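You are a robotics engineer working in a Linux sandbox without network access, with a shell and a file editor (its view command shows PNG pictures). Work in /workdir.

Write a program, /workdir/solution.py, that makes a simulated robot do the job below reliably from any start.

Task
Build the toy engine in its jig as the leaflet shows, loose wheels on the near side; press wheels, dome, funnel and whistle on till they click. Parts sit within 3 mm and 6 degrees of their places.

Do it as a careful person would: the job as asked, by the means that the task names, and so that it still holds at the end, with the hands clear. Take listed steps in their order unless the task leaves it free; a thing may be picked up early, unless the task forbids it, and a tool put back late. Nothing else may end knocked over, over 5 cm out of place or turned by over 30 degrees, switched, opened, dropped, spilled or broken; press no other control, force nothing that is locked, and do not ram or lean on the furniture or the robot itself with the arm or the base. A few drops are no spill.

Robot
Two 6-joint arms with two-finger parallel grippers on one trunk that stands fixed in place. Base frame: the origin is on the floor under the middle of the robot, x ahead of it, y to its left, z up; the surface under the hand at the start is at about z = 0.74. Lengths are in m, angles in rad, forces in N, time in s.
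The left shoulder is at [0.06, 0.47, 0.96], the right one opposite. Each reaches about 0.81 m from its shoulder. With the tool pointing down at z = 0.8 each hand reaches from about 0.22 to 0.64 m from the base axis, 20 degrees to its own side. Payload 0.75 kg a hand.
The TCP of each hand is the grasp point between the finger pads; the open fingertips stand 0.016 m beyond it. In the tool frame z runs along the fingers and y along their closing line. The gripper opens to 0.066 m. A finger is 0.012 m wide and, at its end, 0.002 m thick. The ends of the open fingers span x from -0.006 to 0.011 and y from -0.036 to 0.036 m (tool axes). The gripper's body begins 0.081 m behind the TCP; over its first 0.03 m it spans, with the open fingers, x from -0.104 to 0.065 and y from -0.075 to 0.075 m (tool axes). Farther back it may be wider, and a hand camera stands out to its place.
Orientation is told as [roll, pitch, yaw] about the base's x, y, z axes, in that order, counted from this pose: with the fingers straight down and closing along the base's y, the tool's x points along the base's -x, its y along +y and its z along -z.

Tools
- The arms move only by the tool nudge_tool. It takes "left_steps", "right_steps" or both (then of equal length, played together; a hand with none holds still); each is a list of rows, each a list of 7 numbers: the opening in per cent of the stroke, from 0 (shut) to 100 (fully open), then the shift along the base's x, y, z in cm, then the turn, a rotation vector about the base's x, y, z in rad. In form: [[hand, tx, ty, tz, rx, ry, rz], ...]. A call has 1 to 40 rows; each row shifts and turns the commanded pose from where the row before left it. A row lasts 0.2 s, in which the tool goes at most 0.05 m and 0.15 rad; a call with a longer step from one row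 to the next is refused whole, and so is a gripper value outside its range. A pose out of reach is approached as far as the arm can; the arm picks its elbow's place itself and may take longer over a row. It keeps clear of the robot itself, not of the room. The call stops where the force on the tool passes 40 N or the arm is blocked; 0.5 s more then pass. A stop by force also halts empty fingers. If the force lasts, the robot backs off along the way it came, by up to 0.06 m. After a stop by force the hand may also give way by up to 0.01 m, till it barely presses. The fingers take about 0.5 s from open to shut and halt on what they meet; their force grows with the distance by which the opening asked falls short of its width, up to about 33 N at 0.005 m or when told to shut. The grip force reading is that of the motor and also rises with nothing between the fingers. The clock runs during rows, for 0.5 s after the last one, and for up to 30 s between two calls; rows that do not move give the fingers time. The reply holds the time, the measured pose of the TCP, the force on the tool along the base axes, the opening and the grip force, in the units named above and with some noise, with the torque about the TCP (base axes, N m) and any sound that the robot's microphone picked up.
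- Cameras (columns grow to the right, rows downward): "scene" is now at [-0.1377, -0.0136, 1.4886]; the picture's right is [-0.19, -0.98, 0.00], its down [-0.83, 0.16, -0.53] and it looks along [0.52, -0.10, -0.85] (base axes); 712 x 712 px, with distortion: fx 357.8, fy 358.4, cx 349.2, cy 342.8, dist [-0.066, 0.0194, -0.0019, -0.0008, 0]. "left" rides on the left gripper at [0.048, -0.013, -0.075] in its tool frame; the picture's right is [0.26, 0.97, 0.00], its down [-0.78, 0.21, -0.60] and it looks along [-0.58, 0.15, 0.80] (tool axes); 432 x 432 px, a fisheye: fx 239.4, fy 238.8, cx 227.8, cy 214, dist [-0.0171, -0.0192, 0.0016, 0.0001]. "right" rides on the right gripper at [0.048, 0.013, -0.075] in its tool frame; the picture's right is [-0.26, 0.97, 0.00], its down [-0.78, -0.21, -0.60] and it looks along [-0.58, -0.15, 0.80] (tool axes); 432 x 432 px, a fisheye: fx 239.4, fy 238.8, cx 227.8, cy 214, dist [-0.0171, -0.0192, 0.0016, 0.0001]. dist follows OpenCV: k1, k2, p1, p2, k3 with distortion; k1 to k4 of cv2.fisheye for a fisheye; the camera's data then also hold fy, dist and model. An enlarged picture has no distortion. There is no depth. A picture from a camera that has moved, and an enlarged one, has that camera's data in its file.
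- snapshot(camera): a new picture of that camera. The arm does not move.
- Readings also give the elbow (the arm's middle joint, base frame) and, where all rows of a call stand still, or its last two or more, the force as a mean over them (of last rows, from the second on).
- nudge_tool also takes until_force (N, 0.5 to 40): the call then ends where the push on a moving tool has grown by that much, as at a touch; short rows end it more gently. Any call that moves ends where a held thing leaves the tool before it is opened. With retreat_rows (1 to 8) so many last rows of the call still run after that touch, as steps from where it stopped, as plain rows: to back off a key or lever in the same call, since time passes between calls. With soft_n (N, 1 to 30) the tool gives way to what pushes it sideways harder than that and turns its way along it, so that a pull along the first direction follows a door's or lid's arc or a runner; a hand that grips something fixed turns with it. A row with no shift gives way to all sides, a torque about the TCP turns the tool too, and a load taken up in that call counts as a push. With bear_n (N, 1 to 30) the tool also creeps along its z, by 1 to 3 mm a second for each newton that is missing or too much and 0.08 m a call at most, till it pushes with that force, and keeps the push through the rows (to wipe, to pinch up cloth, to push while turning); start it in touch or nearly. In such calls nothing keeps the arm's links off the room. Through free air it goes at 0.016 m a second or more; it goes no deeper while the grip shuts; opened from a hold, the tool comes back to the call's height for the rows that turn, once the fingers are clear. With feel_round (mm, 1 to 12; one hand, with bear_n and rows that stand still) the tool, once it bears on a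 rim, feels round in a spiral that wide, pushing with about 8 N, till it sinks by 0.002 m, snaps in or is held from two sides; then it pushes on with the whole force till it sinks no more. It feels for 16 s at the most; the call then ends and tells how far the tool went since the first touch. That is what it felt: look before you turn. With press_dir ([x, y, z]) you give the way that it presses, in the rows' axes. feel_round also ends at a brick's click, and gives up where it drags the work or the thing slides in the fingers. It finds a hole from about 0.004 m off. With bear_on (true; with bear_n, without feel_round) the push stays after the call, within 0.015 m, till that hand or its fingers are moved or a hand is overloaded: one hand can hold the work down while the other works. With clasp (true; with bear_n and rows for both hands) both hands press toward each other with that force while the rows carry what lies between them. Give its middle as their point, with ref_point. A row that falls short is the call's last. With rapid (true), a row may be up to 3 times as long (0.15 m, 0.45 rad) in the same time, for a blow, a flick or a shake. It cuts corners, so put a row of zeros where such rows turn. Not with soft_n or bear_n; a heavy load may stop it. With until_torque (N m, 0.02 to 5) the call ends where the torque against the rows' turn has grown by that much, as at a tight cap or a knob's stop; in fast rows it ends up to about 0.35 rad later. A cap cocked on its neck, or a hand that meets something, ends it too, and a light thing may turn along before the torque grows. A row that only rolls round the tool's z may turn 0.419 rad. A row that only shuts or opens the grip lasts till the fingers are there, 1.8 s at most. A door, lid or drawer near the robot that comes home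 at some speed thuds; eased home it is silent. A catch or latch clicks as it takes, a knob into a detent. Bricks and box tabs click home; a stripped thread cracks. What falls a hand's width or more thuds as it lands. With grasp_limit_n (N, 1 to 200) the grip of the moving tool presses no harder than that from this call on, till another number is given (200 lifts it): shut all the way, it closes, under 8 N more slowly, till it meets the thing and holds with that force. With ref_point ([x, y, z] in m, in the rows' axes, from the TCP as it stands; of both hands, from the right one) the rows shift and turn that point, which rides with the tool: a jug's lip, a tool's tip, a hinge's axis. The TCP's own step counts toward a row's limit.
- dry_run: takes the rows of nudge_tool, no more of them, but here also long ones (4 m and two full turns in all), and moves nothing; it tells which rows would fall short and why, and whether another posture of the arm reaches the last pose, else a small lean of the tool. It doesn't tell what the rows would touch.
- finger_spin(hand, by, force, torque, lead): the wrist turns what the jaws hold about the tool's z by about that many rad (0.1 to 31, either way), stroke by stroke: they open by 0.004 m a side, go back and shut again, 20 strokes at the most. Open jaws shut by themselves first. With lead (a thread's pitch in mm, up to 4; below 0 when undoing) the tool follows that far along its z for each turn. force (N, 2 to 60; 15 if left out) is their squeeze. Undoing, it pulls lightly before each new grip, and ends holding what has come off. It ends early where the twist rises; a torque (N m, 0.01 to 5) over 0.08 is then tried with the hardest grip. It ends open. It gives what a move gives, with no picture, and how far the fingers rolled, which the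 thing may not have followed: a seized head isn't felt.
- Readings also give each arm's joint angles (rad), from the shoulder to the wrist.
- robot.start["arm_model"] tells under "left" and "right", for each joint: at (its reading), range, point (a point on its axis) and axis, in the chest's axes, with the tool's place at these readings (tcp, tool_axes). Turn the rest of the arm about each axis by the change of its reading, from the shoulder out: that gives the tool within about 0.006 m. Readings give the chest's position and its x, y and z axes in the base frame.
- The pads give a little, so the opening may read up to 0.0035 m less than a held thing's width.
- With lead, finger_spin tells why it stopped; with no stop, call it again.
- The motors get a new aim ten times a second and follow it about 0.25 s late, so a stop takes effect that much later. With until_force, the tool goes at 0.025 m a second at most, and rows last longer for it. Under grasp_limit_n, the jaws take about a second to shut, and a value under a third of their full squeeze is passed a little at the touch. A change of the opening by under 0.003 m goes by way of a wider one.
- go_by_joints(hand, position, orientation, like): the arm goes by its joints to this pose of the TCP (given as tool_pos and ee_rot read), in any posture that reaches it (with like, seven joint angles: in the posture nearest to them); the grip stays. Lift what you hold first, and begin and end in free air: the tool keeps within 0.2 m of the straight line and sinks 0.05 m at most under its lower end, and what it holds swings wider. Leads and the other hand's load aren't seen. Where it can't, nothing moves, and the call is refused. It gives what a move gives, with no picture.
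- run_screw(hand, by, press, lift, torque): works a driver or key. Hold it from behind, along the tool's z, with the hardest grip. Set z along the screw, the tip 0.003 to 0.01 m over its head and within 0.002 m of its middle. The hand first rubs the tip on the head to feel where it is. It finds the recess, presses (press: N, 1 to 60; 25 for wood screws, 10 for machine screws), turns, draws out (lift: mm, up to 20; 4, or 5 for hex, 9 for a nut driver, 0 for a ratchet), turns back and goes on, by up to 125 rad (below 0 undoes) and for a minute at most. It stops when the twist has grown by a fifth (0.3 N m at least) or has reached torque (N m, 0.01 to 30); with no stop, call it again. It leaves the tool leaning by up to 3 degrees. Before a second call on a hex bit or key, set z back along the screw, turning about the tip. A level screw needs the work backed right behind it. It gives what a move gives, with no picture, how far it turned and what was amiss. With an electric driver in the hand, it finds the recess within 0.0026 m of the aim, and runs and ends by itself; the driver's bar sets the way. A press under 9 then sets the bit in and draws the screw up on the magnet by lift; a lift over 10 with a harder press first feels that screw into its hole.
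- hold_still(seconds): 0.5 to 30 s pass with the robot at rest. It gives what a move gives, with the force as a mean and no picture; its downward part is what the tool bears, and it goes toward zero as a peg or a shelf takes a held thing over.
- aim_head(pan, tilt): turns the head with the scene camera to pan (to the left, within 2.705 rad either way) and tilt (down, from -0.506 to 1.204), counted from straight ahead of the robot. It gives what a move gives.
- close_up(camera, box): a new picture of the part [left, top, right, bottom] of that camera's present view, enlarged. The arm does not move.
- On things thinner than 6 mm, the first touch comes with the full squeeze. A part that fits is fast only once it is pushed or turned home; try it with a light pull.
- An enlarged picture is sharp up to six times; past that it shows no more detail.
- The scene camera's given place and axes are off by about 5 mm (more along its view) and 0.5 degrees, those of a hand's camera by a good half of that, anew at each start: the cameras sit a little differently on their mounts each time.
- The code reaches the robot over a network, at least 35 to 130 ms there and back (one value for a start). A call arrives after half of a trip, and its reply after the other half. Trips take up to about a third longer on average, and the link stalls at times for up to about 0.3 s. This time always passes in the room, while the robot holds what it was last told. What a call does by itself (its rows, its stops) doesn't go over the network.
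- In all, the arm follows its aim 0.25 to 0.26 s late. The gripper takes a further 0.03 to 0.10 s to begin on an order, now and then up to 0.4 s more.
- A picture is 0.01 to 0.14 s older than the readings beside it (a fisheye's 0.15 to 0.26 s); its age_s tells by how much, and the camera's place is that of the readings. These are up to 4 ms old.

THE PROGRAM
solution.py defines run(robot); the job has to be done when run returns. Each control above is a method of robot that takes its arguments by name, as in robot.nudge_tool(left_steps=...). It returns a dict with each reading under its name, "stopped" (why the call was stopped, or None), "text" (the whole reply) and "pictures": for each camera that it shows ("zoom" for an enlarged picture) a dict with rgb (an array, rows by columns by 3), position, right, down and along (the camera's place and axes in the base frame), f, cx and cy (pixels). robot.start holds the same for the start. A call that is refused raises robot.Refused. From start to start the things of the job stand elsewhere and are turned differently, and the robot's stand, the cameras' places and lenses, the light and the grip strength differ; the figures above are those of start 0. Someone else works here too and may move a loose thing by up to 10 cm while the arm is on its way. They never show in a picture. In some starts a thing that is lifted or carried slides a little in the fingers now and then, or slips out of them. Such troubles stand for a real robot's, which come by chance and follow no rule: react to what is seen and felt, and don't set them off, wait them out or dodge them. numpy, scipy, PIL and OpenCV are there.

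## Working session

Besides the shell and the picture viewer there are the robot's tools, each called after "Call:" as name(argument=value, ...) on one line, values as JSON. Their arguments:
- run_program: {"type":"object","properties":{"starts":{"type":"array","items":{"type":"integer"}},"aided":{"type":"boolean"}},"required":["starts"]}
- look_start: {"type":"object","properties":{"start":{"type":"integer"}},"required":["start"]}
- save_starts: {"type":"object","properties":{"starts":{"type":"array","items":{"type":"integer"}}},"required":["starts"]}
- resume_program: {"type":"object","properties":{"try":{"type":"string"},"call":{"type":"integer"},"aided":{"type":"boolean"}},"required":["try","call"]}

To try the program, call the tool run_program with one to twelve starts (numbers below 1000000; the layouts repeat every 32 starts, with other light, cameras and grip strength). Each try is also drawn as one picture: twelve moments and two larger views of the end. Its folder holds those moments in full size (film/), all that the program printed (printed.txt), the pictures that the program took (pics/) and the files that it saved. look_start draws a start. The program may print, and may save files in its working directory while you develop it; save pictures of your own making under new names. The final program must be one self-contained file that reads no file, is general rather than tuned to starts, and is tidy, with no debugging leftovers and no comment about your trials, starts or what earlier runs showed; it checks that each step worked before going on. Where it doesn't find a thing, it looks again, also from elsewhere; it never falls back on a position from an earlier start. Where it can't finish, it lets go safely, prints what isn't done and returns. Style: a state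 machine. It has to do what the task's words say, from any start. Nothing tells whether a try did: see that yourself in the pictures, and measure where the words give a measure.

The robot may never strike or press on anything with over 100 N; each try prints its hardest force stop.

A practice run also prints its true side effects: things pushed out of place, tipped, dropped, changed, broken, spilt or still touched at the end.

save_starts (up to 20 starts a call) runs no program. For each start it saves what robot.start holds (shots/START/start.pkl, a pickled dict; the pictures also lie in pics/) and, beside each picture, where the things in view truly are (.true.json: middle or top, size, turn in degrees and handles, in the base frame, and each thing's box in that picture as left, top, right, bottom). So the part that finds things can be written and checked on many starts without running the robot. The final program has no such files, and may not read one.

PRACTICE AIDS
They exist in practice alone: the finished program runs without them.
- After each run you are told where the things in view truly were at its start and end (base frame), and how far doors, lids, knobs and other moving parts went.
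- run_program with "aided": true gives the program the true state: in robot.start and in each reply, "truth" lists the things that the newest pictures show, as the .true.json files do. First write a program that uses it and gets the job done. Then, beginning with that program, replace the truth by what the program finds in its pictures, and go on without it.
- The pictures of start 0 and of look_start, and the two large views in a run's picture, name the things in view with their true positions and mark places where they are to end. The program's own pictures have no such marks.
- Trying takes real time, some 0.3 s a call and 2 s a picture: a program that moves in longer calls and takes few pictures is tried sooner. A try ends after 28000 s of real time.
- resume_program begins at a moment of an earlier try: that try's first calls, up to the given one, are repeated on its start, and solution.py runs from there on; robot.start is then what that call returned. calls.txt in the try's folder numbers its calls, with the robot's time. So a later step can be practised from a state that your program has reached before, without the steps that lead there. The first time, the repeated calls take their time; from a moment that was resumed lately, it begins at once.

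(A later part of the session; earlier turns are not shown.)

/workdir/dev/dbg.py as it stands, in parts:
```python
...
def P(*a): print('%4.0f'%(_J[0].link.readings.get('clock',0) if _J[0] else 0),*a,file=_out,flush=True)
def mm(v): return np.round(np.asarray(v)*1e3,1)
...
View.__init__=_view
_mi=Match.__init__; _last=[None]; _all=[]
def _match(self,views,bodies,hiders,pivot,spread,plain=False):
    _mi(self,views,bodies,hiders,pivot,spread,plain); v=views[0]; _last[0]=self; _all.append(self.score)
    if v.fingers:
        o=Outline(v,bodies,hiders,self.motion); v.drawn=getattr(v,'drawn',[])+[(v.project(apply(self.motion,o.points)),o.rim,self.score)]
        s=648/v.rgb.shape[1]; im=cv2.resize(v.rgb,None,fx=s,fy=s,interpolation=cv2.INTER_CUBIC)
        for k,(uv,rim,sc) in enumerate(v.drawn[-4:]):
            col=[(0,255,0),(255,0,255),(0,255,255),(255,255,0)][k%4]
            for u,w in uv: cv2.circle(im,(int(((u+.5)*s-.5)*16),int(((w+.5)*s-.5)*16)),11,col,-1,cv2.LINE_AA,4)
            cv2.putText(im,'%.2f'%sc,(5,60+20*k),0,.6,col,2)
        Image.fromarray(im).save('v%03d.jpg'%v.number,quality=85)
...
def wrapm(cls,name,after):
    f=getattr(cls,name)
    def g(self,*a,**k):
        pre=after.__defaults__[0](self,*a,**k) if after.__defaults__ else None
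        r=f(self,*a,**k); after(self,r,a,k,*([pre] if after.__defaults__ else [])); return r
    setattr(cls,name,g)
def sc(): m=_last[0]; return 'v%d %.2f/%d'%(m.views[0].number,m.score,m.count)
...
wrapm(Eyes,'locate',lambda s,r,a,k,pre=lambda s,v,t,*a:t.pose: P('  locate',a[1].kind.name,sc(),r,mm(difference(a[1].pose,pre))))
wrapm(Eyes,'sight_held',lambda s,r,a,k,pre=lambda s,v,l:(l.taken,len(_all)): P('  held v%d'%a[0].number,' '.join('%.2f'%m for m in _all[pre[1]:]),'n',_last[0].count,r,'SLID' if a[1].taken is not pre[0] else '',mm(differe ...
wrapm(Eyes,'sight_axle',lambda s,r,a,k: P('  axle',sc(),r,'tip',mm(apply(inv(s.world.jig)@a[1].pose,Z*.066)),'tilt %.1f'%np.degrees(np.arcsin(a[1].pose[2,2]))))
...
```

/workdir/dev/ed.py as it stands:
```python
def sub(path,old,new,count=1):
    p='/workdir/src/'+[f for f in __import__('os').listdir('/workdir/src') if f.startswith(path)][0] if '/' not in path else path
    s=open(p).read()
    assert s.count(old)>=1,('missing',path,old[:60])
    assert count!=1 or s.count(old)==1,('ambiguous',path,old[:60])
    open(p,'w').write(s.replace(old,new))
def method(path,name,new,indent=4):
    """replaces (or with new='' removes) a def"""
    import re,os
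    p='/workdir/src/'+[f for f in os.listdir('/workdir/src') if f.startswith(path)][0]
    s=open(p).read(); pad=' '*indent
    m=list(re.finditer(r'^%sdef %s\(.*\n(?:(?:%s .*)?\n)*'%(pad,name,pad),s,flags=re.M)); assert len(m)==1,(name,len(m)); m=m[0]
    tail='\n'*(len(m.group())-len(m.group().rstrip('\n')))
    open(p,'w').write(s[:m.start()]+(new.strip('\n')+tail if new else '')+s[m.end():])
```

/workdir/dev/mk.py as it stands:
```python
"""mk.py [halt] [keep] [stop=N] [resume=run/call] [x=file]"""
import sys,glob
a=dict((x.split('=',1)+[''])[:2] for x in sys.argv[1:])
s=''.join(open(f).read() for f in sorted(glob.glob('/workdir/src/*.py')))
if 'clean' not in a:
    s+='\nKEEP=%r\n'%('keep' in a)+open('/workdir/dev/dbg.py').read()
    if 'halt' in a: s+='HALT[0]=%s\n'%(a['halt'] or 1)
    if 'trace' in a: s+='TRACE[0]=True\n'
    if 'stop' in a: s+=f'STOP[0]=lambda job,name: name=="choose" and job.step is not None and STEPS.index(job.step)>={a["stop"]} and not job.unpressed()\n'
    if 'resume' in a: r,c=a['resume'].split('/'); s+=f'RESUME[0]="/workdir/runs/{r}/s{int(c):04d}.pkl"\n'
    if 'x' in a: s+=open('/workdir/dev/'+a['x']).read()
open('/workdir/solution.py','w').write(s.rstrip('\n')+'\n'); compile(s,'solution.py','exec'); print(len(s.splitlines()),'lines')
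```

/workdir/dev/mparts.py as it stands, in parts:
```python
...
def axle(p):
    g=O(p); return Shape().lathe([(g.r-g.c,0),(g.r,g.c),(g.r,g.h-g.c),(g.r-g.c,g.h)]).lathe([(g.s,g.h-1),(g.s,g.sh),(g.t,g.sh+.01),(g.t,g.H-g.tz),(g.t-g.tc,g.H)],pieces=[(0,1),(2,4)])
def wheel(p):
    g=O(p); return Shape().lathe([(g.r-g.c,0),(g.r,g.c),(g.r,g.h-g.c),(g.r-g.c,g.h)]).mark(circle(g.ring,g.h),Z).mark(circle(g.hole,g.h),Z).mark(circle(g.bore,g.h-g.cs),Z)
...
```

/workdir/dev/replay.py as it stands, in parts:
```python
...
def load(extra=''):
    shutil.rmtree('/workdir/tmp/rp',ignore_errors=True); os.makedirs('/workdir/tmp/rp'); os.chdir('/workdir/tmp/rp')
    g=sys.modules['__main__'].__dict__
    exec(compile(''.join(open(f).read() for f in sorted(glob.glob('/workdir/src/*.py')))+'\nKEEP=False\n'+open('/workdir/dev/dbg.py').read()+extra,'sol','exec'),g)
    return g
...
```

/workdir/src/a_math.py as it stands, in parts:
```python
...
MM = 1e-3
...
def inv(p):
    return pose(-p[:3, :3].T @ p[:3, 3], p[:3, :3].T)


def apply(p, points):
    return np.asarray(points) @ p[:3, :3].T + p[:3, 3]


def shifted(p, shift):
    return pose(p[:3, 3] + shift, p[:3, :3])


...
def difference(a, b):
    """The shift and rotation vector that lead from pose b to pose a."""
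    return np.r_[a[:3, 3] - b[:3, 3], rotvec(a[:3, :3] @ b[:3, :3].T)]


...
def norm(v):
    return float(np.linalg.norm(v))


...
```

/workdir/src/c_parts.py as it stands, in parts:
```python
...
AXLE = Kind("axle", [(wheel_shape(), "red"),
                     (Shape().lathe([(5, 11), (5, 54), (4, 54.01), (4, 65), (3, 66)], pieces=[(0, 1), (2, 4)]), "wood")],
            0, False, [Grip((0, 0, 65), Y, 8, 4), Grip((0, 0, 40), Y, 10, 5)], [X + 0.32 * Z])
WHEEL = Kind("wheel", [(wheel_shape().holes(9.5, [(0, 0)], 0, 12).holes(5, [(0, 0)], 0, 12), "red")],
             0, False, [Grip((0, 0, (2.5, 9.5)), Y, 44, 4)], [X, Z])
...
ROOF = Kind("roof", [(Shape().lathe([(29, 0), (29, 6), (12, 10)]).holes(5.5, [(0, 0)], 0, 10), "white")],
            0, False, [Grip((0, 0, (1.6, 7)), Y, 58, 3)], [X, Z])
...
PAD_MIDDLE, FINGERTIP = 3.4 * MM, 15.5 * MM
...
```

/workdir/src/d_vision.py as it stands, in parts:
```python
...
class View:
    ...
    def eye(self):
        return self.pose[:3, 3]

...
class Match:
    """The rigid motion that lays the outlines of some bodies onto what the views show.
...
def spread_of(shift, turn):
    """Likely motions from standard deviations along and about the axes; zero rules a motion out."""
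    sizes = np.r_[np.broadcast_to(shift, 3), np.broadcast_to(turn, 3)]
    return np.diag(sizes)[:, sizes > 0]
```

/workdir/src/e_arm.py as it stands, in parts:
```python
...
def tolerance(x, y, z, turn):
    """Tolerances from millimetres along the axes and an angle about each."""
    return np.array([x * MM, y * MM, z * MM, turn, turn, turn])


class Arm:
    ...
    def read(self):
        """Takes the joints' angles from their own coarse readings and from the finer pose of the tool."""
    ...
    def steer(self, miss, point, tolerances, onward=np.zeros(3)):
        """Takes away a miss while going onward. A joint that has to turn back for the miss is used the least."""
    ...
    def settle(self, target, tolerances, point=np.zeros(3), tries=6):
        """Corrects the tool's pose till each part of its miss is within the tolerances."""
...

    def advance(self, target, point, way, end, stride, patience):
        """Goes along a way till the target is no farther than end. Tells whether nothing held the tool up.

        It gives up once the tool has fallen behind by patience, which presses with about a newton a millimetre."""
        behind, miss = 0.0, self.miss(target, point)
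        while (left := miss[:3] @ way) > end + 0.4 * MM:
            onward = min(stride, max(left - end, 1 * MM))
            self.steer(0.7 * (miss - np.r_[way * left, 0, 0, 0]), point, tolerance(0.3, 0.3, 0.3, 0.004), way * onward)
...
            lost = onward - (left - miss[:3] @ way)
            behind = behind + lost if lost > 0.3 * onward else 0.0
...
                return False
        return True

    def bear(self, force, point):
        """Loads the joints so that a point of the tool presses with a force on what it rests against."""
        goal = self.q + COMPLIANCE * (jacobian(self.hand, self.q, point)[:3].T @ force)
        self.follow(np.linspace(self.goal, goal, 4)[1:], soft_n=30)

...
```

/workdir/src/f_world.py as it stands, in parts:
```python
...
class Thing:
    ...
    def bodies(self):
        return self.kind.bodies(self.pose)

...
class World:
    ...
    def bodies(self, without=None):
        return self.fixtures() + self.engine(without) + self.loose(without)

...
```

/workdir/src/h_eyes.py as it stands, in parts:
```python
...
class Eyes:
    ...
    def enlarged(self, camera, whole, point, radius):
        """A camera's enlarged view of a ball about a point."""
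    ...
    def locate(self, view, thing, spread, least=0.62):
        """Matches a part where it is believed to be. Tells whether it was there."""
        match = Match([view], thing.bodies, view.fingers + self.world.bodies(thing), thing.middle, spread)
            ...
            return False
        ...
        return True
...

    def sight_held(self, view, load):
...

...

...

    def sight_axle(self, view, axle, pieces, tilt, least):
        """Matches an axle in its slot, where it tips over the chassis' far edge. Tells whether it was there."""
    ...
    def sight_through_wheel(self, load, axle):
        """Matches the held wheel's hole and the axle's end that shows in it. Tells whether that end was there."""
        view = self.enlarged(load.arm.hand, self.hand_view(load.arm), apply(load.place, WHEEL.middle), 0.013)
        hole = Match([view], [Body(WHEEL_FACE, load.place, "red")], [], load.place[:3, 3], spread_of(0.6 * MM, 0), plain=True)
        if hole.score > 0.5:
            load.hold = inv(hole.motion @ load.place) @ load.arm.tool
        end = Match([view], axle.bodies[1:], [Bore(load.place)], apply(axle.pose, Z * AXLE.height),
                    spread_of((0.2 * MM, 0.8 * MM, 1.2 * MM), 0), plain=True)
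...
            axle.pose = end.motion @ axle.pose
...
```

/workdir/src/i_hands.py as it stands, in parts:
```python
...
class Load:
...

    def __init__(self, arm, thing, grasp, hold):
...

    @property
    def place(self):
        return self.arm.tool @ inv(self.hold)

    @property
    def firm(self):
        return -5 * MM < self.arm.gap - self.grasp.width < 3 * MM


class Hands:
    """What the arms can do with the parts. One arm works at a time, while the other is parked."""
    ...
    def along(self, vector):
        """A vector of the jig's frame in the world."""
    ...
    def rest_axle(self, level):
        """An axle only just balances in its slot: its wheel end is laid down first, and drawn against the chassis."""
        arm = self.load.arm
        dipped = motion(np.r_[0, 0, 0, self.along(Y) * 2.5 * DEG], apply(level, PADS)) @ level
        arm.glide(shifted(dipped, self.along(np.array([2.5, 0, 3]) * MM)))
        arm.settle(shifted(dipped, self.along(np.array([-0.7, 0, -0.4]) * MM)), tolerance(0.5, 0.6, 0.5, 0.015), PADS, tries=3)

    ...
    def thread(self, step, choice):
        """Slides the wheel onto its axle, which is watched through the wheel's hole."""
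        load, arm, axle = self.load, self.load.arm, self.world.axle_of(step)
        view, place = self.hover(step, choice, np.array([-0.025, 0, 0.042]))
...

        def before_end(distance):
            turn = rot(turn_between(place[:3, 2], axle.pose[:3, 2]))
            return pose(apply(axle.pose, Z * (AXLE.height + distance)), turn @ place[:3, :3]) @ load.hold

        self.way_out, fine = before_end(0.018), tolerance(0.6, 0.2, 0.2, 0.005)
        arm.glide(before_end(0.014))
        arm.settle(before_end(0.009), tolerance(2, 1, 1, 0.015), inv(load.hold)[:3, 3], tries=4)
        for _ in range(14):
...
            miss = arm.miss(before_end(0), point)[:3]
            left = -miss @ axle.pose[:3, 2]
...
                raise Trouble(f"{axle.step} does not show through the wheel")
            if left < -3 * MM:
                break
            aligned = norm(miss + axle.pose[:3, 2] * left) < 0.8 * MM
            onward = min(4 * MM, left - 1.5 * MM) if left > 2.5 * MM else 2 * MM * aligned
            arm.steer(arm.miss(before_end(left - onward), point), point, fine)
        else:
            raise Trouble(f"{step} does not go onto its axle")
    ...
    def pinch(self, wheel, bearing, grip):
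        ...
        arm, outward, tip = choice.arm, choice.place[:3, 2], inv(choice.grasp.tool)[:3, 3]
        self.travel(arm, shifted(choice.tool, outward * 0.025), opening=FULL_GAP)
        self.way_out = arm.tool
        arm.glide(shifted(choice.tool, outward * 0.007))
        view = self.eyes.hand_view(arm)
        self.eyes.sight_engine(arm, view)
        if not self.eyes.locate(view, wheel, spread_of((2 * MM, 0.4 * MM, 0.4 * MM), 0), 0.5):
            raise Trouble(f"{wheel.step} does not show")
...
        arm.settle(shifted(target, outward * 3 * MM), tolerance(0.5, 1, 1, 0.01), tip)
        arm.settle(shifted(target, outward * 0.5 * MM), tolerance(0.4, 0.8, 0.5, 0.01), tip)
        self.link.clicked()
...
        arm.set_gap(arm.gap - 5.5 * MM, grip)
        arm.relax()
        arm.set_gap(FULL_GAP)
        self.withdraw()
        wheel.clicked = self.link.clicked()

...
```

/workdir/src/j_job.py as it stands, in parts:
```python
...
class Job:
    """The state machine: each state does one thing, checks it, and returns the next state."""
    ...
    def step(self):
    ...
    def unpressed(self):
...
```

View /workdir/start0/pics/000_scene.png

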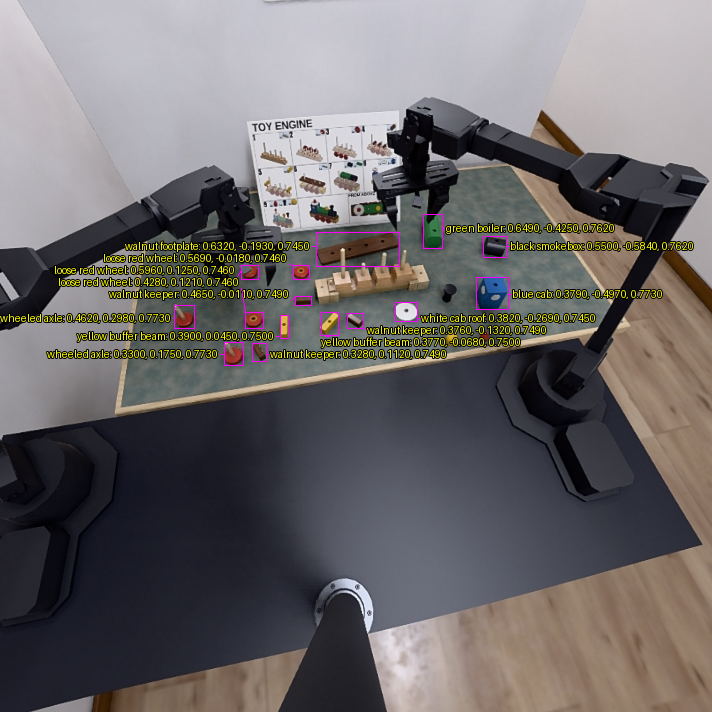

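```bash
cd /workdir; cat > tmp/e.py <<'EOF'
import sys; sys.path.insert(0,'/workdir/dev')
from ed import *
method('h','sight_held','''
    def sight_held(self, view, load):
        """Matches the part in the fingers, as it was taken or as it has slid since. Tells whether it was there."""
        tool, kind = load.arm.tool, load.thing.kind
        place = tool @ inv(load.taken)

        def match(slide, swing, tilt):
            spread = np.kron(np.eye(2), tool[:3, :3]) @ spread_of((slide, 0.4 * MM, slide), (tilt, swing, tilt))
            if kind is AXLE:
                spread[:3] -= 0.9 * np.outer(place[:3, 2], place[:3, 2]) @ spread[:3]
            return Match([view], kind.bodies(place), view.fingers + self.world.bodies(load.thing),
                         apply(tool, (PAD_MIDDLE, 0, FINGERTIP - 3 * MM)), spread, plain=kind is AXLE)

        least, steady = 0.45 if kind is AXLE else 0.6, match(0.5 * MM, 0.008, 0.005)
        slid = max((match(*sizes) for sizes in ((1.5 * MM, 0.03, 0.015), (5 * MM, 0.2, 0.02))),
                   key=lambda option: option.score) if steady.score < 0.85 else steady
        best = slid if slid.score > (steady.score + 0.15 if steady.score > least else least + 0.05) else steady
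        if best.score > least:
            load.hold = inv(best.motion @ place) @ tool
            load.taken = load.taken if best is steady else load.hold
        return best.score > least
''')
sub('i','''    """A part in the fingers; hold is where the hand is in the part's frame."""

    def __init__(self, arm, thing, grasp, hold):
        self.arm, self.thing, self.grasp, self.hold = arm, thing, grasp, hold
''','''    """A part in the fingers. hold is where the hand is seen to be in the part's frame, and taken is where it closed."""

    def __init__(self, arm, thing, grasp, hold):
        self.arm, self.thing, self.grasp, self.hold, self.taken = arm, thing, grasp, hold, hold
''')
method('e','advance','''
    def advance(self, target, point, way, end, stride, patience):
        """Goes along a way till the target is no farther than end. Tells whether nothing held the tool up.

        It gives up once the tool has fallen behind by patience, which presses with about a newton a millimetre."""
        behind, miss = 0.0, self.miss(target, point)
        while (left := miss[:3] @ way) > end + 0.4 * MM:
            onward = min(stride, max(left - end, 1 * MM))
            self.steer(0.7 * (miss - np.r_[way * left, 0, 0, 0]), point, tolerance(0.3, 0.3, 0.3, 0.004), way * onward)
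            miss, lag = self.miss(target, point), self.miss(self.calibration.tool(self.hand, self.goal), point)[:3]
            lost = onward - (left - miss[:3] @ way)
            behind = behind + lost if lost > 0.3 * onward else 0.0
            if behind > (patience if lag @ way > 0.7 * patience else 3 * patience) or norm(np.cross(lag, way)) > 7 * MM:
                return False
        return True
''')
sub('i','np.array([-0.7, 0, 0.5]) * MM','np.array([-0.7, 0, -0.4]) * MM')
sub('h','''        if end.score > 0.45:
            axle.pose = end.motion @ axle.pose
        return end.score > 0.45''','''        if end.score > 0.4:
            axle.pose = end.motion @ axle.pose
        return end.score > 0.25''')
sub('i','''        self.eyes.sight_axle(self.eyes.enlarged(arm.hand, view, apply(axle.pose, Z * 0.06), 0.016), axle, slice(1, 2), 0.04, 0.24)
''','''        close = self.eyes.enlarged(arm.hand, view, apply(axle.pose, Z * 0.06), 0.016)
        seen = self.eyes.sight_axle(close, axle, slice(1, 2), 0.04, 0.24)
''')
sub('i','''            seen, point = self.eyes.sight_through_wheel(load, axle), inv(load.hold)[:3, 3]
''','''            seen, point = self.eyes.sight_through_wheel(load, axle) or seen, inv(load.hold)[:3, 3]
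''')
sub('i','''            if not seen and left > 1.5 * MM:''','''            if not seen and left < 6 * MM:''')
sub('i','''        hub = apply(inv(world.jig) @ wheel.pose, Z * WHEEL.height)[0]
        target = shifted(choice.tool, self.along(X * (hub + 0.0357)))
''','''        self.eyes.locate(view, axle, spread_of((2 * MM, 0.4 * MM, 0.4 * MM), 0), 0.5)
        hub, slack = (apply(inv(world.jig) @ part.pose, Z * height)[0] for part, height in ((wheel, WHEEL.height), (axle, 0)))
        target, slack = shifted(choice.tool, self.along(X * (hub + 0.0357))), np.clip(slack - 0.032, 0, 6 * MM)
''')
sub('i','''        for force, drag in ((2, 1), (4, 3.5), (4, 3.5), (8, 4), (bearing, 4)):
            arm.bear(-outward * force - self.along(X) * drag, tip)
''','''        arm.bear(-outward * 2.5 - self.along(X) * 2, tip)
        arm.settle(shifted(target, -outward * 1 * MM - self.along(X) * (slack + 0.4 * MM)), tolerance(0.4, 0.8, 2, 0.02), tip, tries=3)
        for force in (5, 8, bearing):
            arm.bear(-outward * force - self.along(X) * 4, tip)
''')
EOF
python3 tmp/e.py && cat > dev/x2.py <<'EOF'
W=[None]
def TW():
    j=_J[0]; p=apply(j.world.jig,(0,W[0].step.y,.033)); out=[]
    for name,dx in (('axle',0),('loose',-.028)):
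        t=[x for x in j.link.readings['truth'] if name in x['name'] and norm(np.array(x['centre'])-p-(dx,0,0))<.025]
        out+=[(round((x['centre'][0]-p[0])*1e3),round(x['centre'][2]*1e3),x['tilt']) for x in t]
    return out
def tips(a):
    J=inv(_J[0].world.jig)@a.tool; t=[apply(J,(PAD_MIDDLE,s*a.gap/2,FINGERTIP)) for s in (1,-1)]; t.sort(key=lambda v:-v[0]); return mm(np.r_[t[0][::2],t[1][::2]])
_p=Hands.pinch
def pinch(s,w,*a):
    W[0]=w
    try: _p(s,w,*a); P('PINCH',a,w.step,w.clicked,TW())
    finally: W[0]=None
Hands.pinch=pinch
wrapm(Arm,'bear',lambda s,r,a,k: W[0] and P('T',a[0].round(),tips(s),TW()))
wrapm(Arm,'set_gap',lambda s,r,a,k: W[0] and P('T gap',mm(s.gap),tips(s),TW()))
wrapm(Arm,'settle',lambda s,r,a,k: W[0] and P('T set',tips(s),TW()))
def press(self):
    thing=self.unpressed()[0]; P('PRESS call',_calls[0])
    if thing.kind is WHEEL:
        for a in ((12,9),(18,14),(22,16)):
            if not thing.clicked: self.hands.pinch(thing,*a)
    else: P('UNCLICKED',thing.step)
    thing.clicked=True
    return self.choose
Job.press=press
def TT(s,thing):
    t=[x for x in s.link.readings['truth'] if thing.kind.name.split()[-1] in x['name'] and ('loose' in x['name'])==(thing.kind is WHEEL) and ('roof' in x['name'])==(thing.kind is ROOF)]
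    p=apply(s.world.jig@thing.step.place,thing.kind.middle); t.sort(key=lambda x:norm(np.array(x['centre'])-p))
    return [(mm(np.array(x['centre'])-p).round(),x['tilt'],x.get('yaw')) for x in t[:1]]
wrapm(Hands,'inspect',lambda s,r,a,k,pre=lambda s,t: P('TRUE',t.step,TT(s,t)): 0)
EOF
python3 - <<'EOF'
s=open('/workdir/dev/dbg.py').read()
s=s.replace("""pre=lambda s,v,l:l.hold: P('  held',sc(),r,mm(difference(inv(a[1].hold),inv(pre))),'gap',mm(a[1].arm.gap)))""","""pre=lambda s,v,l:(l.taken,len(_all)): P('  held v%d'%a[0].number,' '.join('%.2f'%m for m in _all[pre[1]:]),'n',_last[0].count,r,'SLID' if a[1].taken is not pre[0] else '',mm(difference(inv(a[1].hold),inv(pre[0]))),'gap',mm(a[1].arm.gap)))""")
s=s.replace("_last=[None]\n","_last=[None]; _all=[]\n").replace("_last[0]=self\n","_last[0]=self; _all.append(self.score)\n")
open('/workdir/dev/dbg.py','w').write(s)
EOF
python3 dev/mk.py halt=4 x=x2.py; du -sh runs; df -h /workdir | tail -1
```

```text
2388 lines
1.5G	runs
/dev/vda        252G  3.0G   79G   4% /
```

Call:
run_program(starts=[5,13,9,7,4,15], aided=true)

```text
start 5: the program ran to its end; ended at 670 s after 494 calls; force stops 0; side effects: none; picture: runs/042_start5/film.png
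truly, at the start (base frame, m): wheeled axle middle [0.278, 0.414, 0.773], turned -28.0 degrees; walnut keeper middle [0.596, 0.196, 0.749], turned 84.0 degrees; wheeled axle middle [0.232, 0.303, 0.773], turned -97.0 degrees; walnut keeper middle [0.347, 0.292, 0.749], turned 25.0 degrees; wheeled axle middle [0.498, 0.184, 0.773], turned 42.0 degrees; walnut keeper middle [0.247, 0.163, 0.749], turned -153.0 degrees; yellow buffer beam middle [0.595, 0.28, 0.75], turned 6.0 degrees; yellow buffer beam middle [0.255, 0.096, 0.75], turned -30.0 degrees; walnut footplate middle [0.34, 0.071, 0.745], turned -83.0 degrees; green boiler middle [0.58, -0.105, 0.762], turned -90.0 degrees; black smokebox middle [0.313, -0.252, 0.762], turned -66.0 degrees; blue cab middle [0.429, -0.333, 0.773], turned -97.0 degrees; white cab roof middle [0.565, 0.077, 0.745], turned 39.0 degrees; loose red wheel middle [0.422, 0.281, 0.746], turned -44.0 degrees; loose red wheel middle [0.397, 0.362, 0.746], turned 59.0 degrees; loose red wheel middle [0.257, 0.495, 0.746], turned 179.0 degrees
truly, at the end (base frame, m): wheeled axle middle [0.429, 0.101, 0.773], turned -90.0 degrees; walnut keeper middle [0.596, 0.196, 0.749], turned 84.0 degrees; wheeled axle middle [0.43, 0.049, 0.773], turned -90.0 degrees; walnut keeper middle [0.347, 0.292, 0.749], turned 25.0 degrees; wheeled axle middle [0.479, -0.001, 0.773], turned -8.0 degrees; walnut keeper middle [0.247, 0.163, 0.749], turned -153.0 degrees; yellow buffer beam middle [0.595, 0.28, 0.75], turned 6.0 degrees; yellow buffer beam middle [0.255, 0.096, 0.75], turned -30.0 degrees; walnut footplate middle [0.34, 0.071, 0.745], turned -83.0 degrees; green boiler middle [0.58, -0.105, 0.762], turned -90.0 degrees; black smokebox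 middle [0.313, -0.252, 0.762], turned -66.0 degrees; blue cab middle [0.429, -0.333, 0.773], turned -97.0 degrees; white cab roof middle [0.565, 0.077, 0.745], turned 39.0 degrees; loose red wheel middle [0.403, 0.0, 0.761], turned -93.0 degrees; loose red wheel middle [0.403, 0.049, 0.773], turned 90.0 degrees; loose red wheel middle [0.402, 0.101, 0.773], turned 90.0 degrees
Setback: the wheel at -52 mm does not show.
Setback: the wheel at -52 mm does not show.
Setback: the wheel at -52 mm does not show.
Setback: the wheel at -52 mm does not show.

start 13: the program ran to its end; ended at 717 s after 549 calls; force stops 0; side effects: en wheel2 is still touched; picture: runs/042_start13/film.png
truly, at the start (base frame, m): wheeled axle middle [0.521, 0.085, 0.773], turned 59.0 degrees; walnut keeper middle [0.228, 0.248, 0.749], turned -87.0 degrees; wheeled axle middle [0.607, 0.161, 0.773], turned -73.0 degrees; walnut keeper middle [0.528, -0.009, 0.749], turned 97.0 degrees; wheeled axle middle [0.496, 0.303, 0.773], turned 138.0 degrees; walnut keeper middle [0.396, 0.279, 0.749], turned -31.0 degrees; yellow buffer beam middle [0.3, 0.057, 0.75], turned 52.0 degrees; yellow buffer beam middle [0.231, 0.13, 0.75], turned -135.0 degrees; walnut footplate middle [0.294, -0.124, 0.745], turned 112.0 degrees; green boiler middle [0.502, -0.281, 0.762], turned -173.0 degrees; black smokebox middle [0.332, -0.361, 0.762], turned -68.0 degrees; blue cab middle [0.455, -0.374, 0.773], turned -129.0 degrees; white cab roof middle [0.585, -0.1, 0.745], turned 117.0 degrees; loose red wheel middle [0.313, 0.128, 0.746], turned -58.0 degrees; loose red wheel middle [0.431, 0.155, 0.746], turned 2.0 degrees; loose red wheel middle [0.455, 0.392, 0.746], turned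 88.0 degrees
truly, at the end (base frame, m): wheeled axle middle [0.432, -0.05, 0.773], turned -91.0 degrees; walnut keeper middle [0.228, 0.248, 0.749], turned -87.0 degrees; wheeled axle middle [0.485, -0.102, 0.773], turned -100.0 degrees; walnut keeper middle [0.528, -0.009, 0.749], turned 97.0 degrees; wheeled axle middle [0.432, 0.003, 0.773], turned 90.0 degrees; walnut keeper middle [0.396, 0.279, 0.749], turned -31.0 degrees; yellow buffer beam middle [0.3, 0.057, 0.75], turned 52.0 degrees; yellow buffer beam middle [0.231, 0.13, 0.75], turned -135.0 degrees; walnut footplate middle [0.294, -0.124, 0.745], turned 112.0 degrees; green boiler middle [0.502, -0.281, 0.762], turned -173.0 degrees; black smokebox middle [0.332, -0.361, 0.762], turned -68.0 degrees; blue cab middle [0.455, -0.374, 0.773], turned -129.0 degrees; white cab roof middle [0.585, -0.1, 0.745], turned 117.0 degrees; loose red wheel middle [0.402, 0.003, 0.772], turned -91.0 degrees; loose red wheel middle [0.385, -0.102, 0.772], turned 90.0 degrees; loose red wheel middle [0.403, -0.049, 0.773], turned 89.0 degrees
Setback: the axle at +0 mm does not sit in its place.
Setback: the axle at -52 mm does not sit in its place.
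Setback: the wheel at -52 mm does not sit in its place.
Setback: the axle at -52 mm does not show through the wheel.

start 9: the program ran to its end; ended at 605 s after 392 calls; force stops 0; side effects: none; picture: runs/042_start9/film.png
truly, at the start (base frame, m): wheeled axle middle [0.5, -0.075, 0.773], turned 104.0 degrees; walnut keeper middle [0.231, 0.092, 0.749], turned 104.0 degrees; wheeled axle middle [0.265, 0.292, 0.773], turned -165.0 degrees; walnut keeper middle [0.453, 0.183, 0.749], turned 105.0 degrees; wheeled axle middle [0.447, 0.402, 0.773], turned 13.0 degrees; walnut keeper middle [0.498, 0.236, 0.749], turned -51.0 degrees; yellow buffer beam middle [0.291, 0.199, 0.75], turned -139.0 degrees; yellow buffer beam middle [0.355, 0.423, 0.75], turned 75.0 degrees; walnut footplate middle [0.278, -0.145, 0.745], turned -91.0 degrees; green boiler middle [0.568, -0.319, 0.762], turned 9.0 degrees; black smokebox middle [0.252, -0.37, 0.762], turned -126.0 degrees; blue cab middle [0.493, -0.45, 0.773], turned 51.0 degrees; white cab roof middle [0.352, -0.315, 0.745], turned -87.0 degrees; loose red wheel middle [0.494, 0.076, 0.746], turned -79.0 degrees; loose red wheel middle [0.301, 0.108, 0.746], turned -118.0 degrees; loose red wheel middle [0.339, 0.302, 0.746], turned 137.0 degrees
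truly, at the end (base frame, m): wheeled axle middle [0.429, -0.101, 0.774], turned -103.0 degrees; walnut keeper middle [0.231, 0.092, 0.749], turned 104.0 degrees; wheeled axle middle [0.429, -0.049, 0.774], turned -92.0 degrees; walnut keeper middle [0.453, 0.183, 0.749], turned 105.0 degrees; wheeled axle middle [0.5, -0.148, 0.773], turned 163.0 degrees; walnut keeper middle [0.498, 0.236, 0.749], turned -51.0 degrees; yellow buffer beam middle [0.291, 0.199, 0.75], turned -139.0 degrees; yellow buffer beam middle [0.355, 0.423, 0.75], turned 75.0 degrees; walnut footplate middle [0.278, -0.145, 0.745], turned -91.0 degrees; green boiler middle [0.568, -0.319, 0.762], turned 9.0 degrees; black smokebox middle [0.252, -0.37, 0.762], turned -126.0 degrees; blue cab middle [0.493, -0.45, 0.773], turned 51.0 degrees; white cab roof middle [0.352, -0.315, 0.745], turned -87.0 degrees; loose red wheel middle [0.494, 0.076, 0.746], turned -79.0 degrees; loose red wheel middle [0.301, 0.108, 0.746], turned -118.0 degrees; loose red wheel middle [0.339, 0.302, 0.746], turned 137.0 degrees
Setback: the axle at -52 mm does not sit in its place.
Setback: the axle at -52 mm does not sit in its place.
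Setback: the axle at -52 mm does not sit in its place.
Setback: the axle at -52 mm does not sit in its place.

start 7: the program ran to its end; ended at 1392 s after 1100 calls; force stops 0; side effects: none; picture: runs/042_start7/film.png
truly, at the start (base frame, m): wheeled axle middle [0.311, 0.381, 0.773], turned -77.0 degrees; walnut keeper middle [0.563, 0.323, 0.749], turned -35.0 degrees; wheeled axle middle [0.55, 0.216, 0.773], turned -31.0 degrees; walnut keeper middle [0.568, 0.38, 0.749], turned 115.0 degrees; wheeled axle middle [0.71, 0.392, 0.773], turned 23.0 degrees; walnut keeper middle [0.621, 0.316, 0.749], turned -14.0 degrees; yellow buffer beam middle [0.291, 0.584, 0.75], turned -118.0 degrees; yellow buffer beam middle [0.392, 0.174, 0.75], turned -170.0 degrees; walnut footplate middle [0.303, 0.012, 0.745], turned -94.0 degrees; green boiler middle [0.611, 0.115, 0.762], turned 127.0 degrees; black smokebox middle [0.591, -0.149, 0.762], turned 48.0 degrees; blue cab middle [0.333, -0.376, 0.773], turned 179.0 degrees; white cab roof middle [0.604, -0.339, 0.745], turned 136.0 degrees; loose red wheel middle [0.4, 0.268, 0.746], turned -57.0 degrees; loose red wheel middle [0.423, 0.356, 0.746], turned 92.0 degrees; loose red wheel middle [0.51, 0.437, 0.746], turned 15.0 degrees
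truly, at the end (base frame, m): yellow buffer beam middle [0.48, -0.01, 0.788], turned -90.0 degrees; yellow buffer beam middle [0.479, 0.211, 0.788], turned 91.0 degrees; walnut footplate middle [0.48, 0.1, 0.803], turned 90.0 degrees; green boiler middle [0.48, 0.101, 0.83], turned 91.0 degrees; black smokebox middle [0.48, 0.023, 0.83], turned 90.0 degrees; blue cab middle [0.479, 0.179, 0.841], turned -90.0 degrees; white cab roof middle [0.48, 0.179, 0.879], turned 148.0 degrees; loose red wheel middle [0.452, 0.048, 0.773], turned -90.0 degrees; loose red wheel middle [0.452, 0.101, 0.773], turned 90.0 degrees; loose red wheel middle [0.452, 0.153, 0.773], turned -89.0 degrees; yellow dome middle [0.48, 0.075, 0.864], turned 47.0 degrees; black funnel middle [0.481, 0.023, 0.874], turned -39.0 degrees; red whistle middle [0.48, 0.179, 0.898], turned -144.0 degrees
Setback: the keeper at +52 mm does not sit in its place.
Setback: the keeper at +0 mm does not sit in its place.
The engine is built.

start 4: the program ran to its end; ended at 583 s after 390 calls; force stops 0; side effects: none; picture: runs/042_start4/film.png
truly, at the start (base frame, m): wheeled axle middle [0.247, 0.157, 0.773], turned 136.0 degrees; walnut keeper middle [0.268, -0.26, 0.749], turned 47.0 degrees; wheeled axle middle [0.458, 0.253, 0.773], turned -13.0 degrees; walnut keeper middle [0.398, 0.063, 0.749], turned -20.0 degrees; wheeled axle middle [0.42, 0.345, 0.773], turned 151.0 degrees; walnut keeper middle [0.548, -0.02, 0.749], turned -146.0 degrees; yellow buffer beam middle [0.236, 0.067, 0.75], turned -17.0 degrees; yellow buffer beam middle [0.594, -0.122, 0.75], turned 84.0 degrees; walnut footplate middle [0.324, -0.086, 0.745], turned -95.0 degrees; green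 boiler middle [0.668, -0.414, 0.762], turned -119.0 degrees; black smokebox middle [0.242, -0.592, 0.762], turned 157.0 degrees; blue cab middle [0.583, -0.182, 0.773], turned -75.0 degrees; white cab roof middle [0.489, -0.497, 0.745], turned 30.0 degrees; loose red wheel middle [0.506, 0.12, 0.746], turned 81.0 degrees; loose red wheel middle [0.333, 0.111, 0.746], turned -104.0 degrees; loose red wheel middle [0.578, 0.094, 0.746], turned -13.0 degrees
truly, at the end (base frame, m): wheeled axle middle [0.429, -0.098, 0.774], turned 108.0 degrees; walnut keeper middle [0.268, -0.26, 0.749], turned 47.0 degrees; wheeled axle middle [0.495, -0.206, 0.773], turned 33.0 degrees; walnut keeper middle [0.398, 0.063, 0.749], turned -20.0 degrees; wheeled axle middle [0.428, -0.15, 0.773], turned -90.0 degrees; walnut keeper middle [0.548, -0.02, 0.749], turned -146.0 degrees; yellow buffer beam middle [0.236, 0.067, 0.75], turned -17.0 degrees; yellow buffer beam middle [0.594, -0.122, 0.75], turned 84.0 degrees; walnut footplate middle [0.324, -0.086, 0.745], turned -95.0 degrees; green boiler middle [0.668, -0.414, 0.762], turned -119.0 degrees; black smokebox middle [0.242, -0.592, 0.762], turned 157.0 degrees; blue cab middle [0.583, -0.182, 0.773], turned -75.0 degrees; white cab roof middle [0.489, -0.497, 0.745], turned 30.0 degrees; loose red wheel middle [0.506, 0.12, 0.746], turned 81.0 degrees; loose red wheel middle [0.333, 0.111, 0.746], turned -104.0 degrees; loose red wheel middle [0.578, 0.094, 0.746], turned -13.0 degrees
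Setback: the axle at +52 mm does not sit in its place.
Setback: the axle at +52 mm does not sit in its place.
Setback: the axle at +52 mm does not sit in its place.
Setback: the axle at -52 mm does not sit in its place.

start 15: the program ran to its end; ended at 772 s after 572 calls; force stops 0; side effects: none; picture: runs/042_start15/film.png
truly, at the start (base frame, m): wheeled axle middle [0.593, 0.081, 0.773], turned -81.0 degrees; walnut keeper middle [0.597, 0.296, 0.749], turned -66.0 degrees; wheeled axle middle [0.586, 0.161, 0.773], turned -41.0 degrees; walnut keeper middle [0.523, 0.297, 0.749], turned 48.0 degrees; wheeled axle middle [0.355, 0.309, 0.773], turned 142.0 degrees; walnut keeper middle [0.36, 0.229, 0.749], turned -122.0 degrees; yellow buffer beam middle [0.498, 0.426, 0.75], turned 156.0 degrees; yellow buffer beam middle [0.641, 0.357, 0.75], turned 140.0 degrees; walnut footplate middle [0.35, 0.058, 0.745], turned -118.0 degrees; green boiler middle [0.493, -0.326, 0.762], turned -89.0 degrees; black smokebox middle [0.398, -0.147, 0.762], turned -87.0 degrees; blue cab middle [0.562, -0.044, 0.773], turned 74.0 degrees; white cab roof middle [0.268, -0.211, 0.745], turned -147.0 degrees; loose red wheel middle [0.445, 0.223, 0.746], turned 63.0 degrees; loose red wheel middle [0.435, 0.298, 0.746], turned -110.0 degrees; loose red wheel middle [0.293, 0.387, 0.746], turned -101.0 degrees
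truly, at the end (base frame, m): wheeled axle middle [0.526, -0.055, 0.773], turned -126.0 degrees; walnut keeper middle [0.597, 0.296, 0.749], turned -66.0 degrees; wheeled axle middle [0.481, 0.0, 0.773], turned -90.0 degrees; walnut keeper middle [0.523, 0.297, 0.749], turned 48.0 degrees; wheeled axle middle [0.479, 0.052, 0.773], turned -90.0 degrees; walnut keeper middle [0.36, 0.229, 0.749], turned -122.0 degrees; yellow buffer beam middle [0.498, 0.426, 0.75], turned 156.0 degrees; yellow buffer beam middle [0.641, 0.357, 0.75], turned 140.0 degrees; walnut footplate middle [0.35, 0.058, 0.745], turned -118.0 degrees; green boiler middle [0.493, -0.326, 0.762], turned -89.0 degrees; black smokebox middle [0.398, -0.147, 0.762], turned -87.0 degrees; blue cab middle [0.28, 0.178, 0.773], turned 90.0 degrees; white cab roof middle [0.268, -0.211, 0.745], turned -147.0 degrees; loose red wheel middle [0.454, -0.053, 0.761], turned 93.0 degrees; loose red wheel middle [0.452, 0.052, 0.773], turned -90.0 degrees; loose red wheel middle [0.452, 0.0, 0.772], turned -90.0 degrees
Setback: the axle at -52 mm does not sit in its place.
Setback: the wheel at -52 mm does not show.
Setback: the wheel at -52 mm does not show.
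Setback: the wheel at -52 mm does not show.
```

View /workdir/runs/042_start7/film.png

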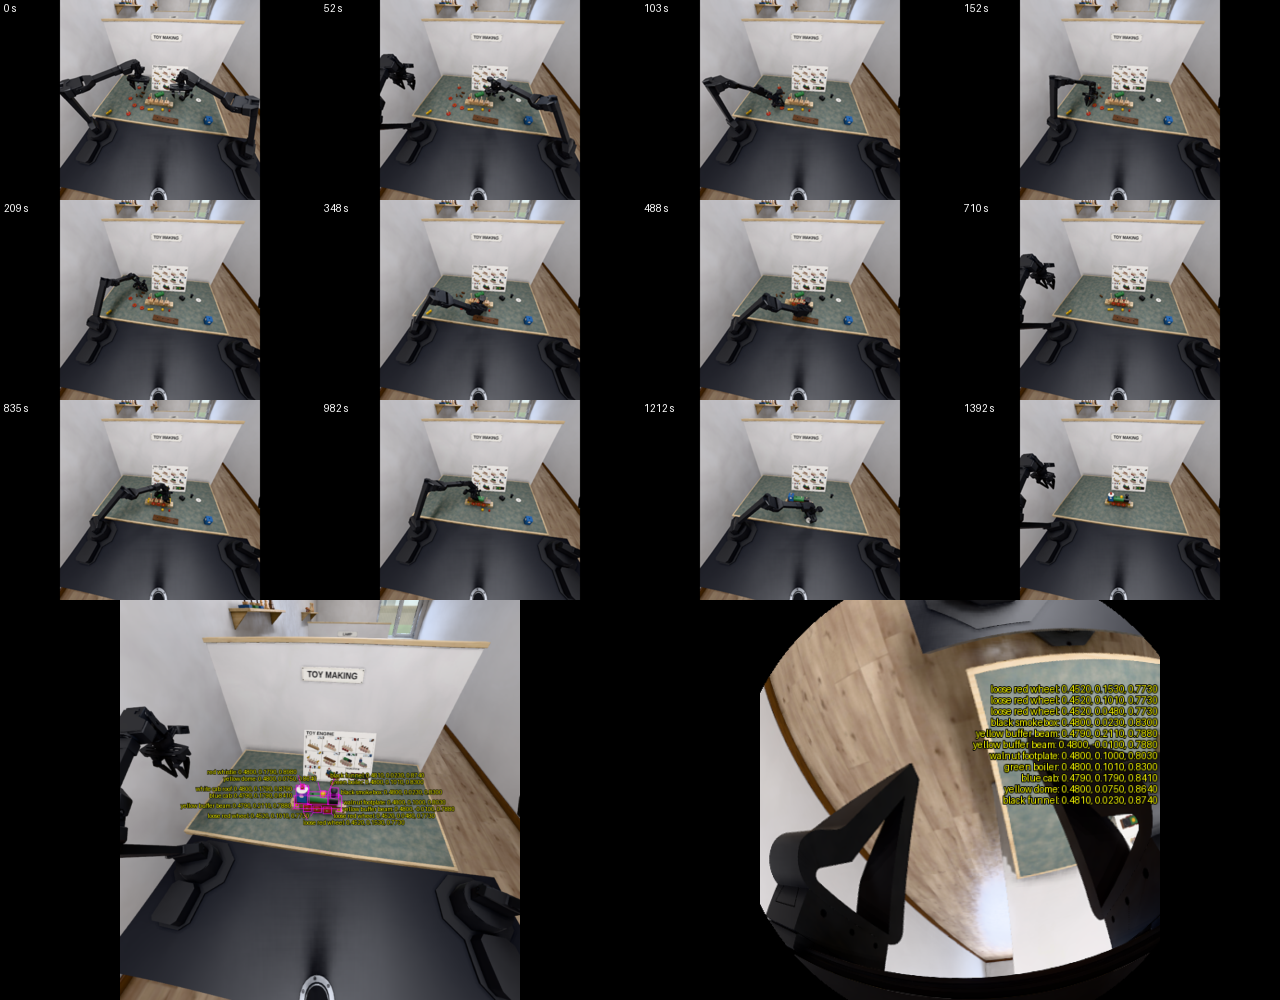

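```bash
cd /workdir; cat dev/ax.py; for s in 9 4 13 15 5 7; do echo == $s; grep -B7 -E 'TRUE the axle' runs/042_start$s/o.txt | grep -E 'settle|bear|TRUE|gap' | sed 's/  */ /g; s/\[ /[/g' | awk '/settle/{a=$0} /bear/{b=$0; sub(/.*moved/,"",b)} /gap/{g=$NF} /TRUE/{sub(/.*TRUE the axle at/,""); gsub(/array/,""); sub(/.*settle/,"",a); print a,"|",b,"|",g,"|",$0}'; done; grep END runs/042*/o.txt
```

```text
import sys,glob,re
for d in sorted(glob.glob('/workdir/runs/%s_start*'%sys.argv[1])):
    L=[re.sub(r'\[ ','[',re.sub(r' +',' ',l.strip())) for l in open(d+'/o.txt') if not l.startswith('      f')]
    for i,l in enumerate(L):
        if l.split(' ',1)[-1].startswith('TRUE the axle'):
            plan=[x for x in L[:i] if 'PLAN' in x][-1]; s=[x for x in L[:i] if 'settle' in x][-1]; b=[x for x in L[:i] if 'bear' in x][-1]
            print(d.split('start')[1],re.search(r'(left|right) lean \S+',plan).group(),s.split('settle')[1],b[b.index('moved'):b.index('F')],l.split('axle at')[1].replace('array','').replace(', ',','))
== 9
 n 3 [-1. 0.4 -1.3 4.9 -0.7 1.8] |  [-0.6 -0.4 -0.1] F [1.6, -1.6, -3.5] | 24.7 |  +52 mm [(([2., 8., 0.]), 89, -91.0)]
 n 3 [-0.5 0.5 -0.8 -2.2 -6. -2.4] |  [-0.7 -0.1 -0.3] F [5.6, 4.7, -2.8] | 19.6 |  +0 mm [(([0., 8., 1.]), 88, -99.0)]
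 n 3 [-1.7 -0.1 -0.8 -0.7 -1.1 4.2] |  [-0.3 -0.1 -0.2] F [0.7, 0.6, 4.7] | 24.7 |  -52 mm [(([0., 60., 1.]), 88, -100.0)]
 n 3 [-0.9 0.1 -0.4 -2.9 -3.5 3. ] |  [1. 1. 0.4] F [2.3, 1.3, -3.5] | 17.4 |  -52 mm [(([1., 60., 1.]), 88, -101.0)]
 n 3 [-0.5 -0.5 -0.5 -1.3 -5.3 -5.6] |  [-0. -0. 0.1] F [3.6, 2.4, -2.1] | 24.9 |  -52 mm [(([1., 60., 1.]), 88, -102.0)]
 n 3 [-1.5 -0.2 -0.9 -2.4 -2.9 5. ] |  [-0.1 0.2 0.1] F [0.7, -1.7, -1.1] | 14.9 |  -52 mm [(([1., 60., 1.]), 87, -103.0)]
== 4
 n 3 [-0.7 -0. -0.8 -3.4 -3.4 -6. ] |  [-0.2 0.9 0.1] F [-0.7, -2.0, 2.5] | 27.6 |  +52 mm [(([58., 7., 0.]), 0, -135.0)]
 n 3 [-1.3 -0.1 -1.5 -6.4 -8.1 2.3] |  [-0.2 0.1 -0.2] F [-1.1, -3.7, 4.6] | 24.3 |  +52 mm [(([65., -4., 0.]), 0, 29.0)]
 n 3 [-1.3 0.4 -1.3 -1.5 -4.3 -6.7] |  [-0.3 -0.1 -0.3] F [3.5, 4.3, -2.4] | 24.7 |  +52 mm [(([57., 7., 0.]), 0, 112.0)]
 n 3 [0.2 0.7 -0.8 3.9 -3.6 2.6] |  [-0.2 0.3 -0.1] F [-0.5, 0.1, 3.9] | 27.4 |  +52 mm [(([-8., 2., 1.]), 86, 114.0)]
 n 3 [-1. -0.7 -0.3 -11.1 -0.3 -0.6] |  [-0.3 -1.5 0.1] F [-2.6, 13.2, 4.5] | 17.3 |  +0 mm [(([-8., 2., 0.]), 89, -90.0)]
 n 3 [-1.2 -0. -0.8 -9.3 -1.2 -0. ] |  [-0.4 -0.2 -0.1] F [2.3, 3.5, 0.1] | 24.6 |  -52 mm [(([-8., 54., 0.]), 88, -90.0)]
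== 13
 n 3 [-0.7 -0.5 -0.7 -4.6 -4.8 2.9] |  [-0. 0. 0.1] F [1.7, -1.5, 3.3] | 27.6 |  +52 mm [(([-4., 3., 1.]), 87, 90.0)]
 n 3 [-1.5 0.3 -1.6 7.4 -1.6 0.9] |  [-2.2 -0.7 0.3] F [1.1, -0.5, -3.0] | 27.6 |  +0 mm [(([-4., 2., 1.]), 88, -85.0)]
 n 3 [-1.9 -0.7 -1.2 3.6 -1.3 -1. ] |  [-0.6 -0.6 0.1] F [5.4, -11.5, -3.5] | 20.2 |  -52 mm [(([-3., 54., 1.]), 87, -79.0)]
 n 3 [-0.6 0.3 -0.8 4.1 -5.6 -2.4] |  [-0.1 -0. -0.2] F [1.2, 0.3, 4.5] | 29.7 |  -52 mm [(([-2., 3., 2.]), 84, -91.0)]
== 15
 n 3 [-0.8 0.4 -1.5 2.2 -7.5 1.7] |  [-0.7 1.1 -0. ] F [3.8, -1.1, 2.2] | 27.7 |  +52 mm [(([-4., 1., 0.]), 89, -93.0)]
 n 3 [-1.3 0.3 -1.1 4.2 -5.5 2.8] |  [-0.6 0.1 0. ] F [3.6, -5.1, -2.5] | 27.9 |  +0 mm [(([-3., -0., 1.]), 86, -94.0)]
 n 3 [-1.1 0.5 -0.3 -0.8 2.7 -0.6] |  [-0. -0. 0.1] F [4.2, -6.7, -1.6] | 22.7 |  -52 mm [(([-2., 52., 2.]), 85, -94.0)]
 n 3 [-0.7 -0.8 -1.9 -11.2 -6. 2.3] |  [-0.7 0.3 -0.6] F [1.6, 1.5, -3.9] | 28.1 |  -52 mm [(([-4., 1., 0.]), 89, -90.0)]
== 5
 n 3 [-0.5 -0.6 -0.6 0.4 -0.4 -2.3] |  [-0.1 0.1 -0.1] F [2.4, -0.6, 2.6] | 27.5 |  +52 mm [(([4., -12., 1.]), 88, -82.0)]
 n 3 [-1.5 -0.7 -0.7 3. -0.5 0.1] |  [-0.1 0. -0. ] F [4.7, -7.0, -3.7] | 27.5 |  +0 mm [(([4., -13., 0.]), 90, -90.0)]
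 n 3 [-1.1 -0.5 -0.6 0. -6.7 0.8] |  [0. 0.1 -0. ] F [1.4, -1.5, 4.3] | 27.4 |  -52 mm [(([6., -13., 1.]), 88, -81.0)]
== 7
 n 3 [-1.1 -1. -0.5 -4.5 -3.6 0.9] |  [0.2 0.1 -0.4] F [2.2, 0.3, 3.0] | 24.5 |  +52 mm [(([6., 1., 0.]), 89, -90.0)]
 n 3 [-0.9 0.1 -1.5 1.4 -2.8 3.4] |  [-0.2 -0. -0.2] F [3.3, -2.8, -4.0] | 27.8 |  +0 mm [(([5., 0., 1.]), 88, -91.0)]
 n 3 [-1.2 -0.3 -0.7 5.7 -5.1 2.8] |  [-0.7 -0.1 -0. ] F [1.0, 0.3, 4.9] | 29.7 |  -52 mm [(([5., 0., 0.]), 90, -90.0)]
runs/042_start13/o.txt: 717 END calls 549 views 151 real 692 cpu 90
runs/042_start15/o.txt: 771 END calls 572 views 161 real 746 cpu 94
runs/042_start4/o.txt: 583 END calls 390 views 93 real 579 cpu 99
runs/042_start5/o.txt: 670 END calls 494 views 140 real 699 cpu 85
runs/042_start7/o.txt:1392 END calls 1100 views 198 real 1505 cpu 109
runs/042_start9/o.txt: 604 END calls 392 views 93 real 600 cpu 99
```

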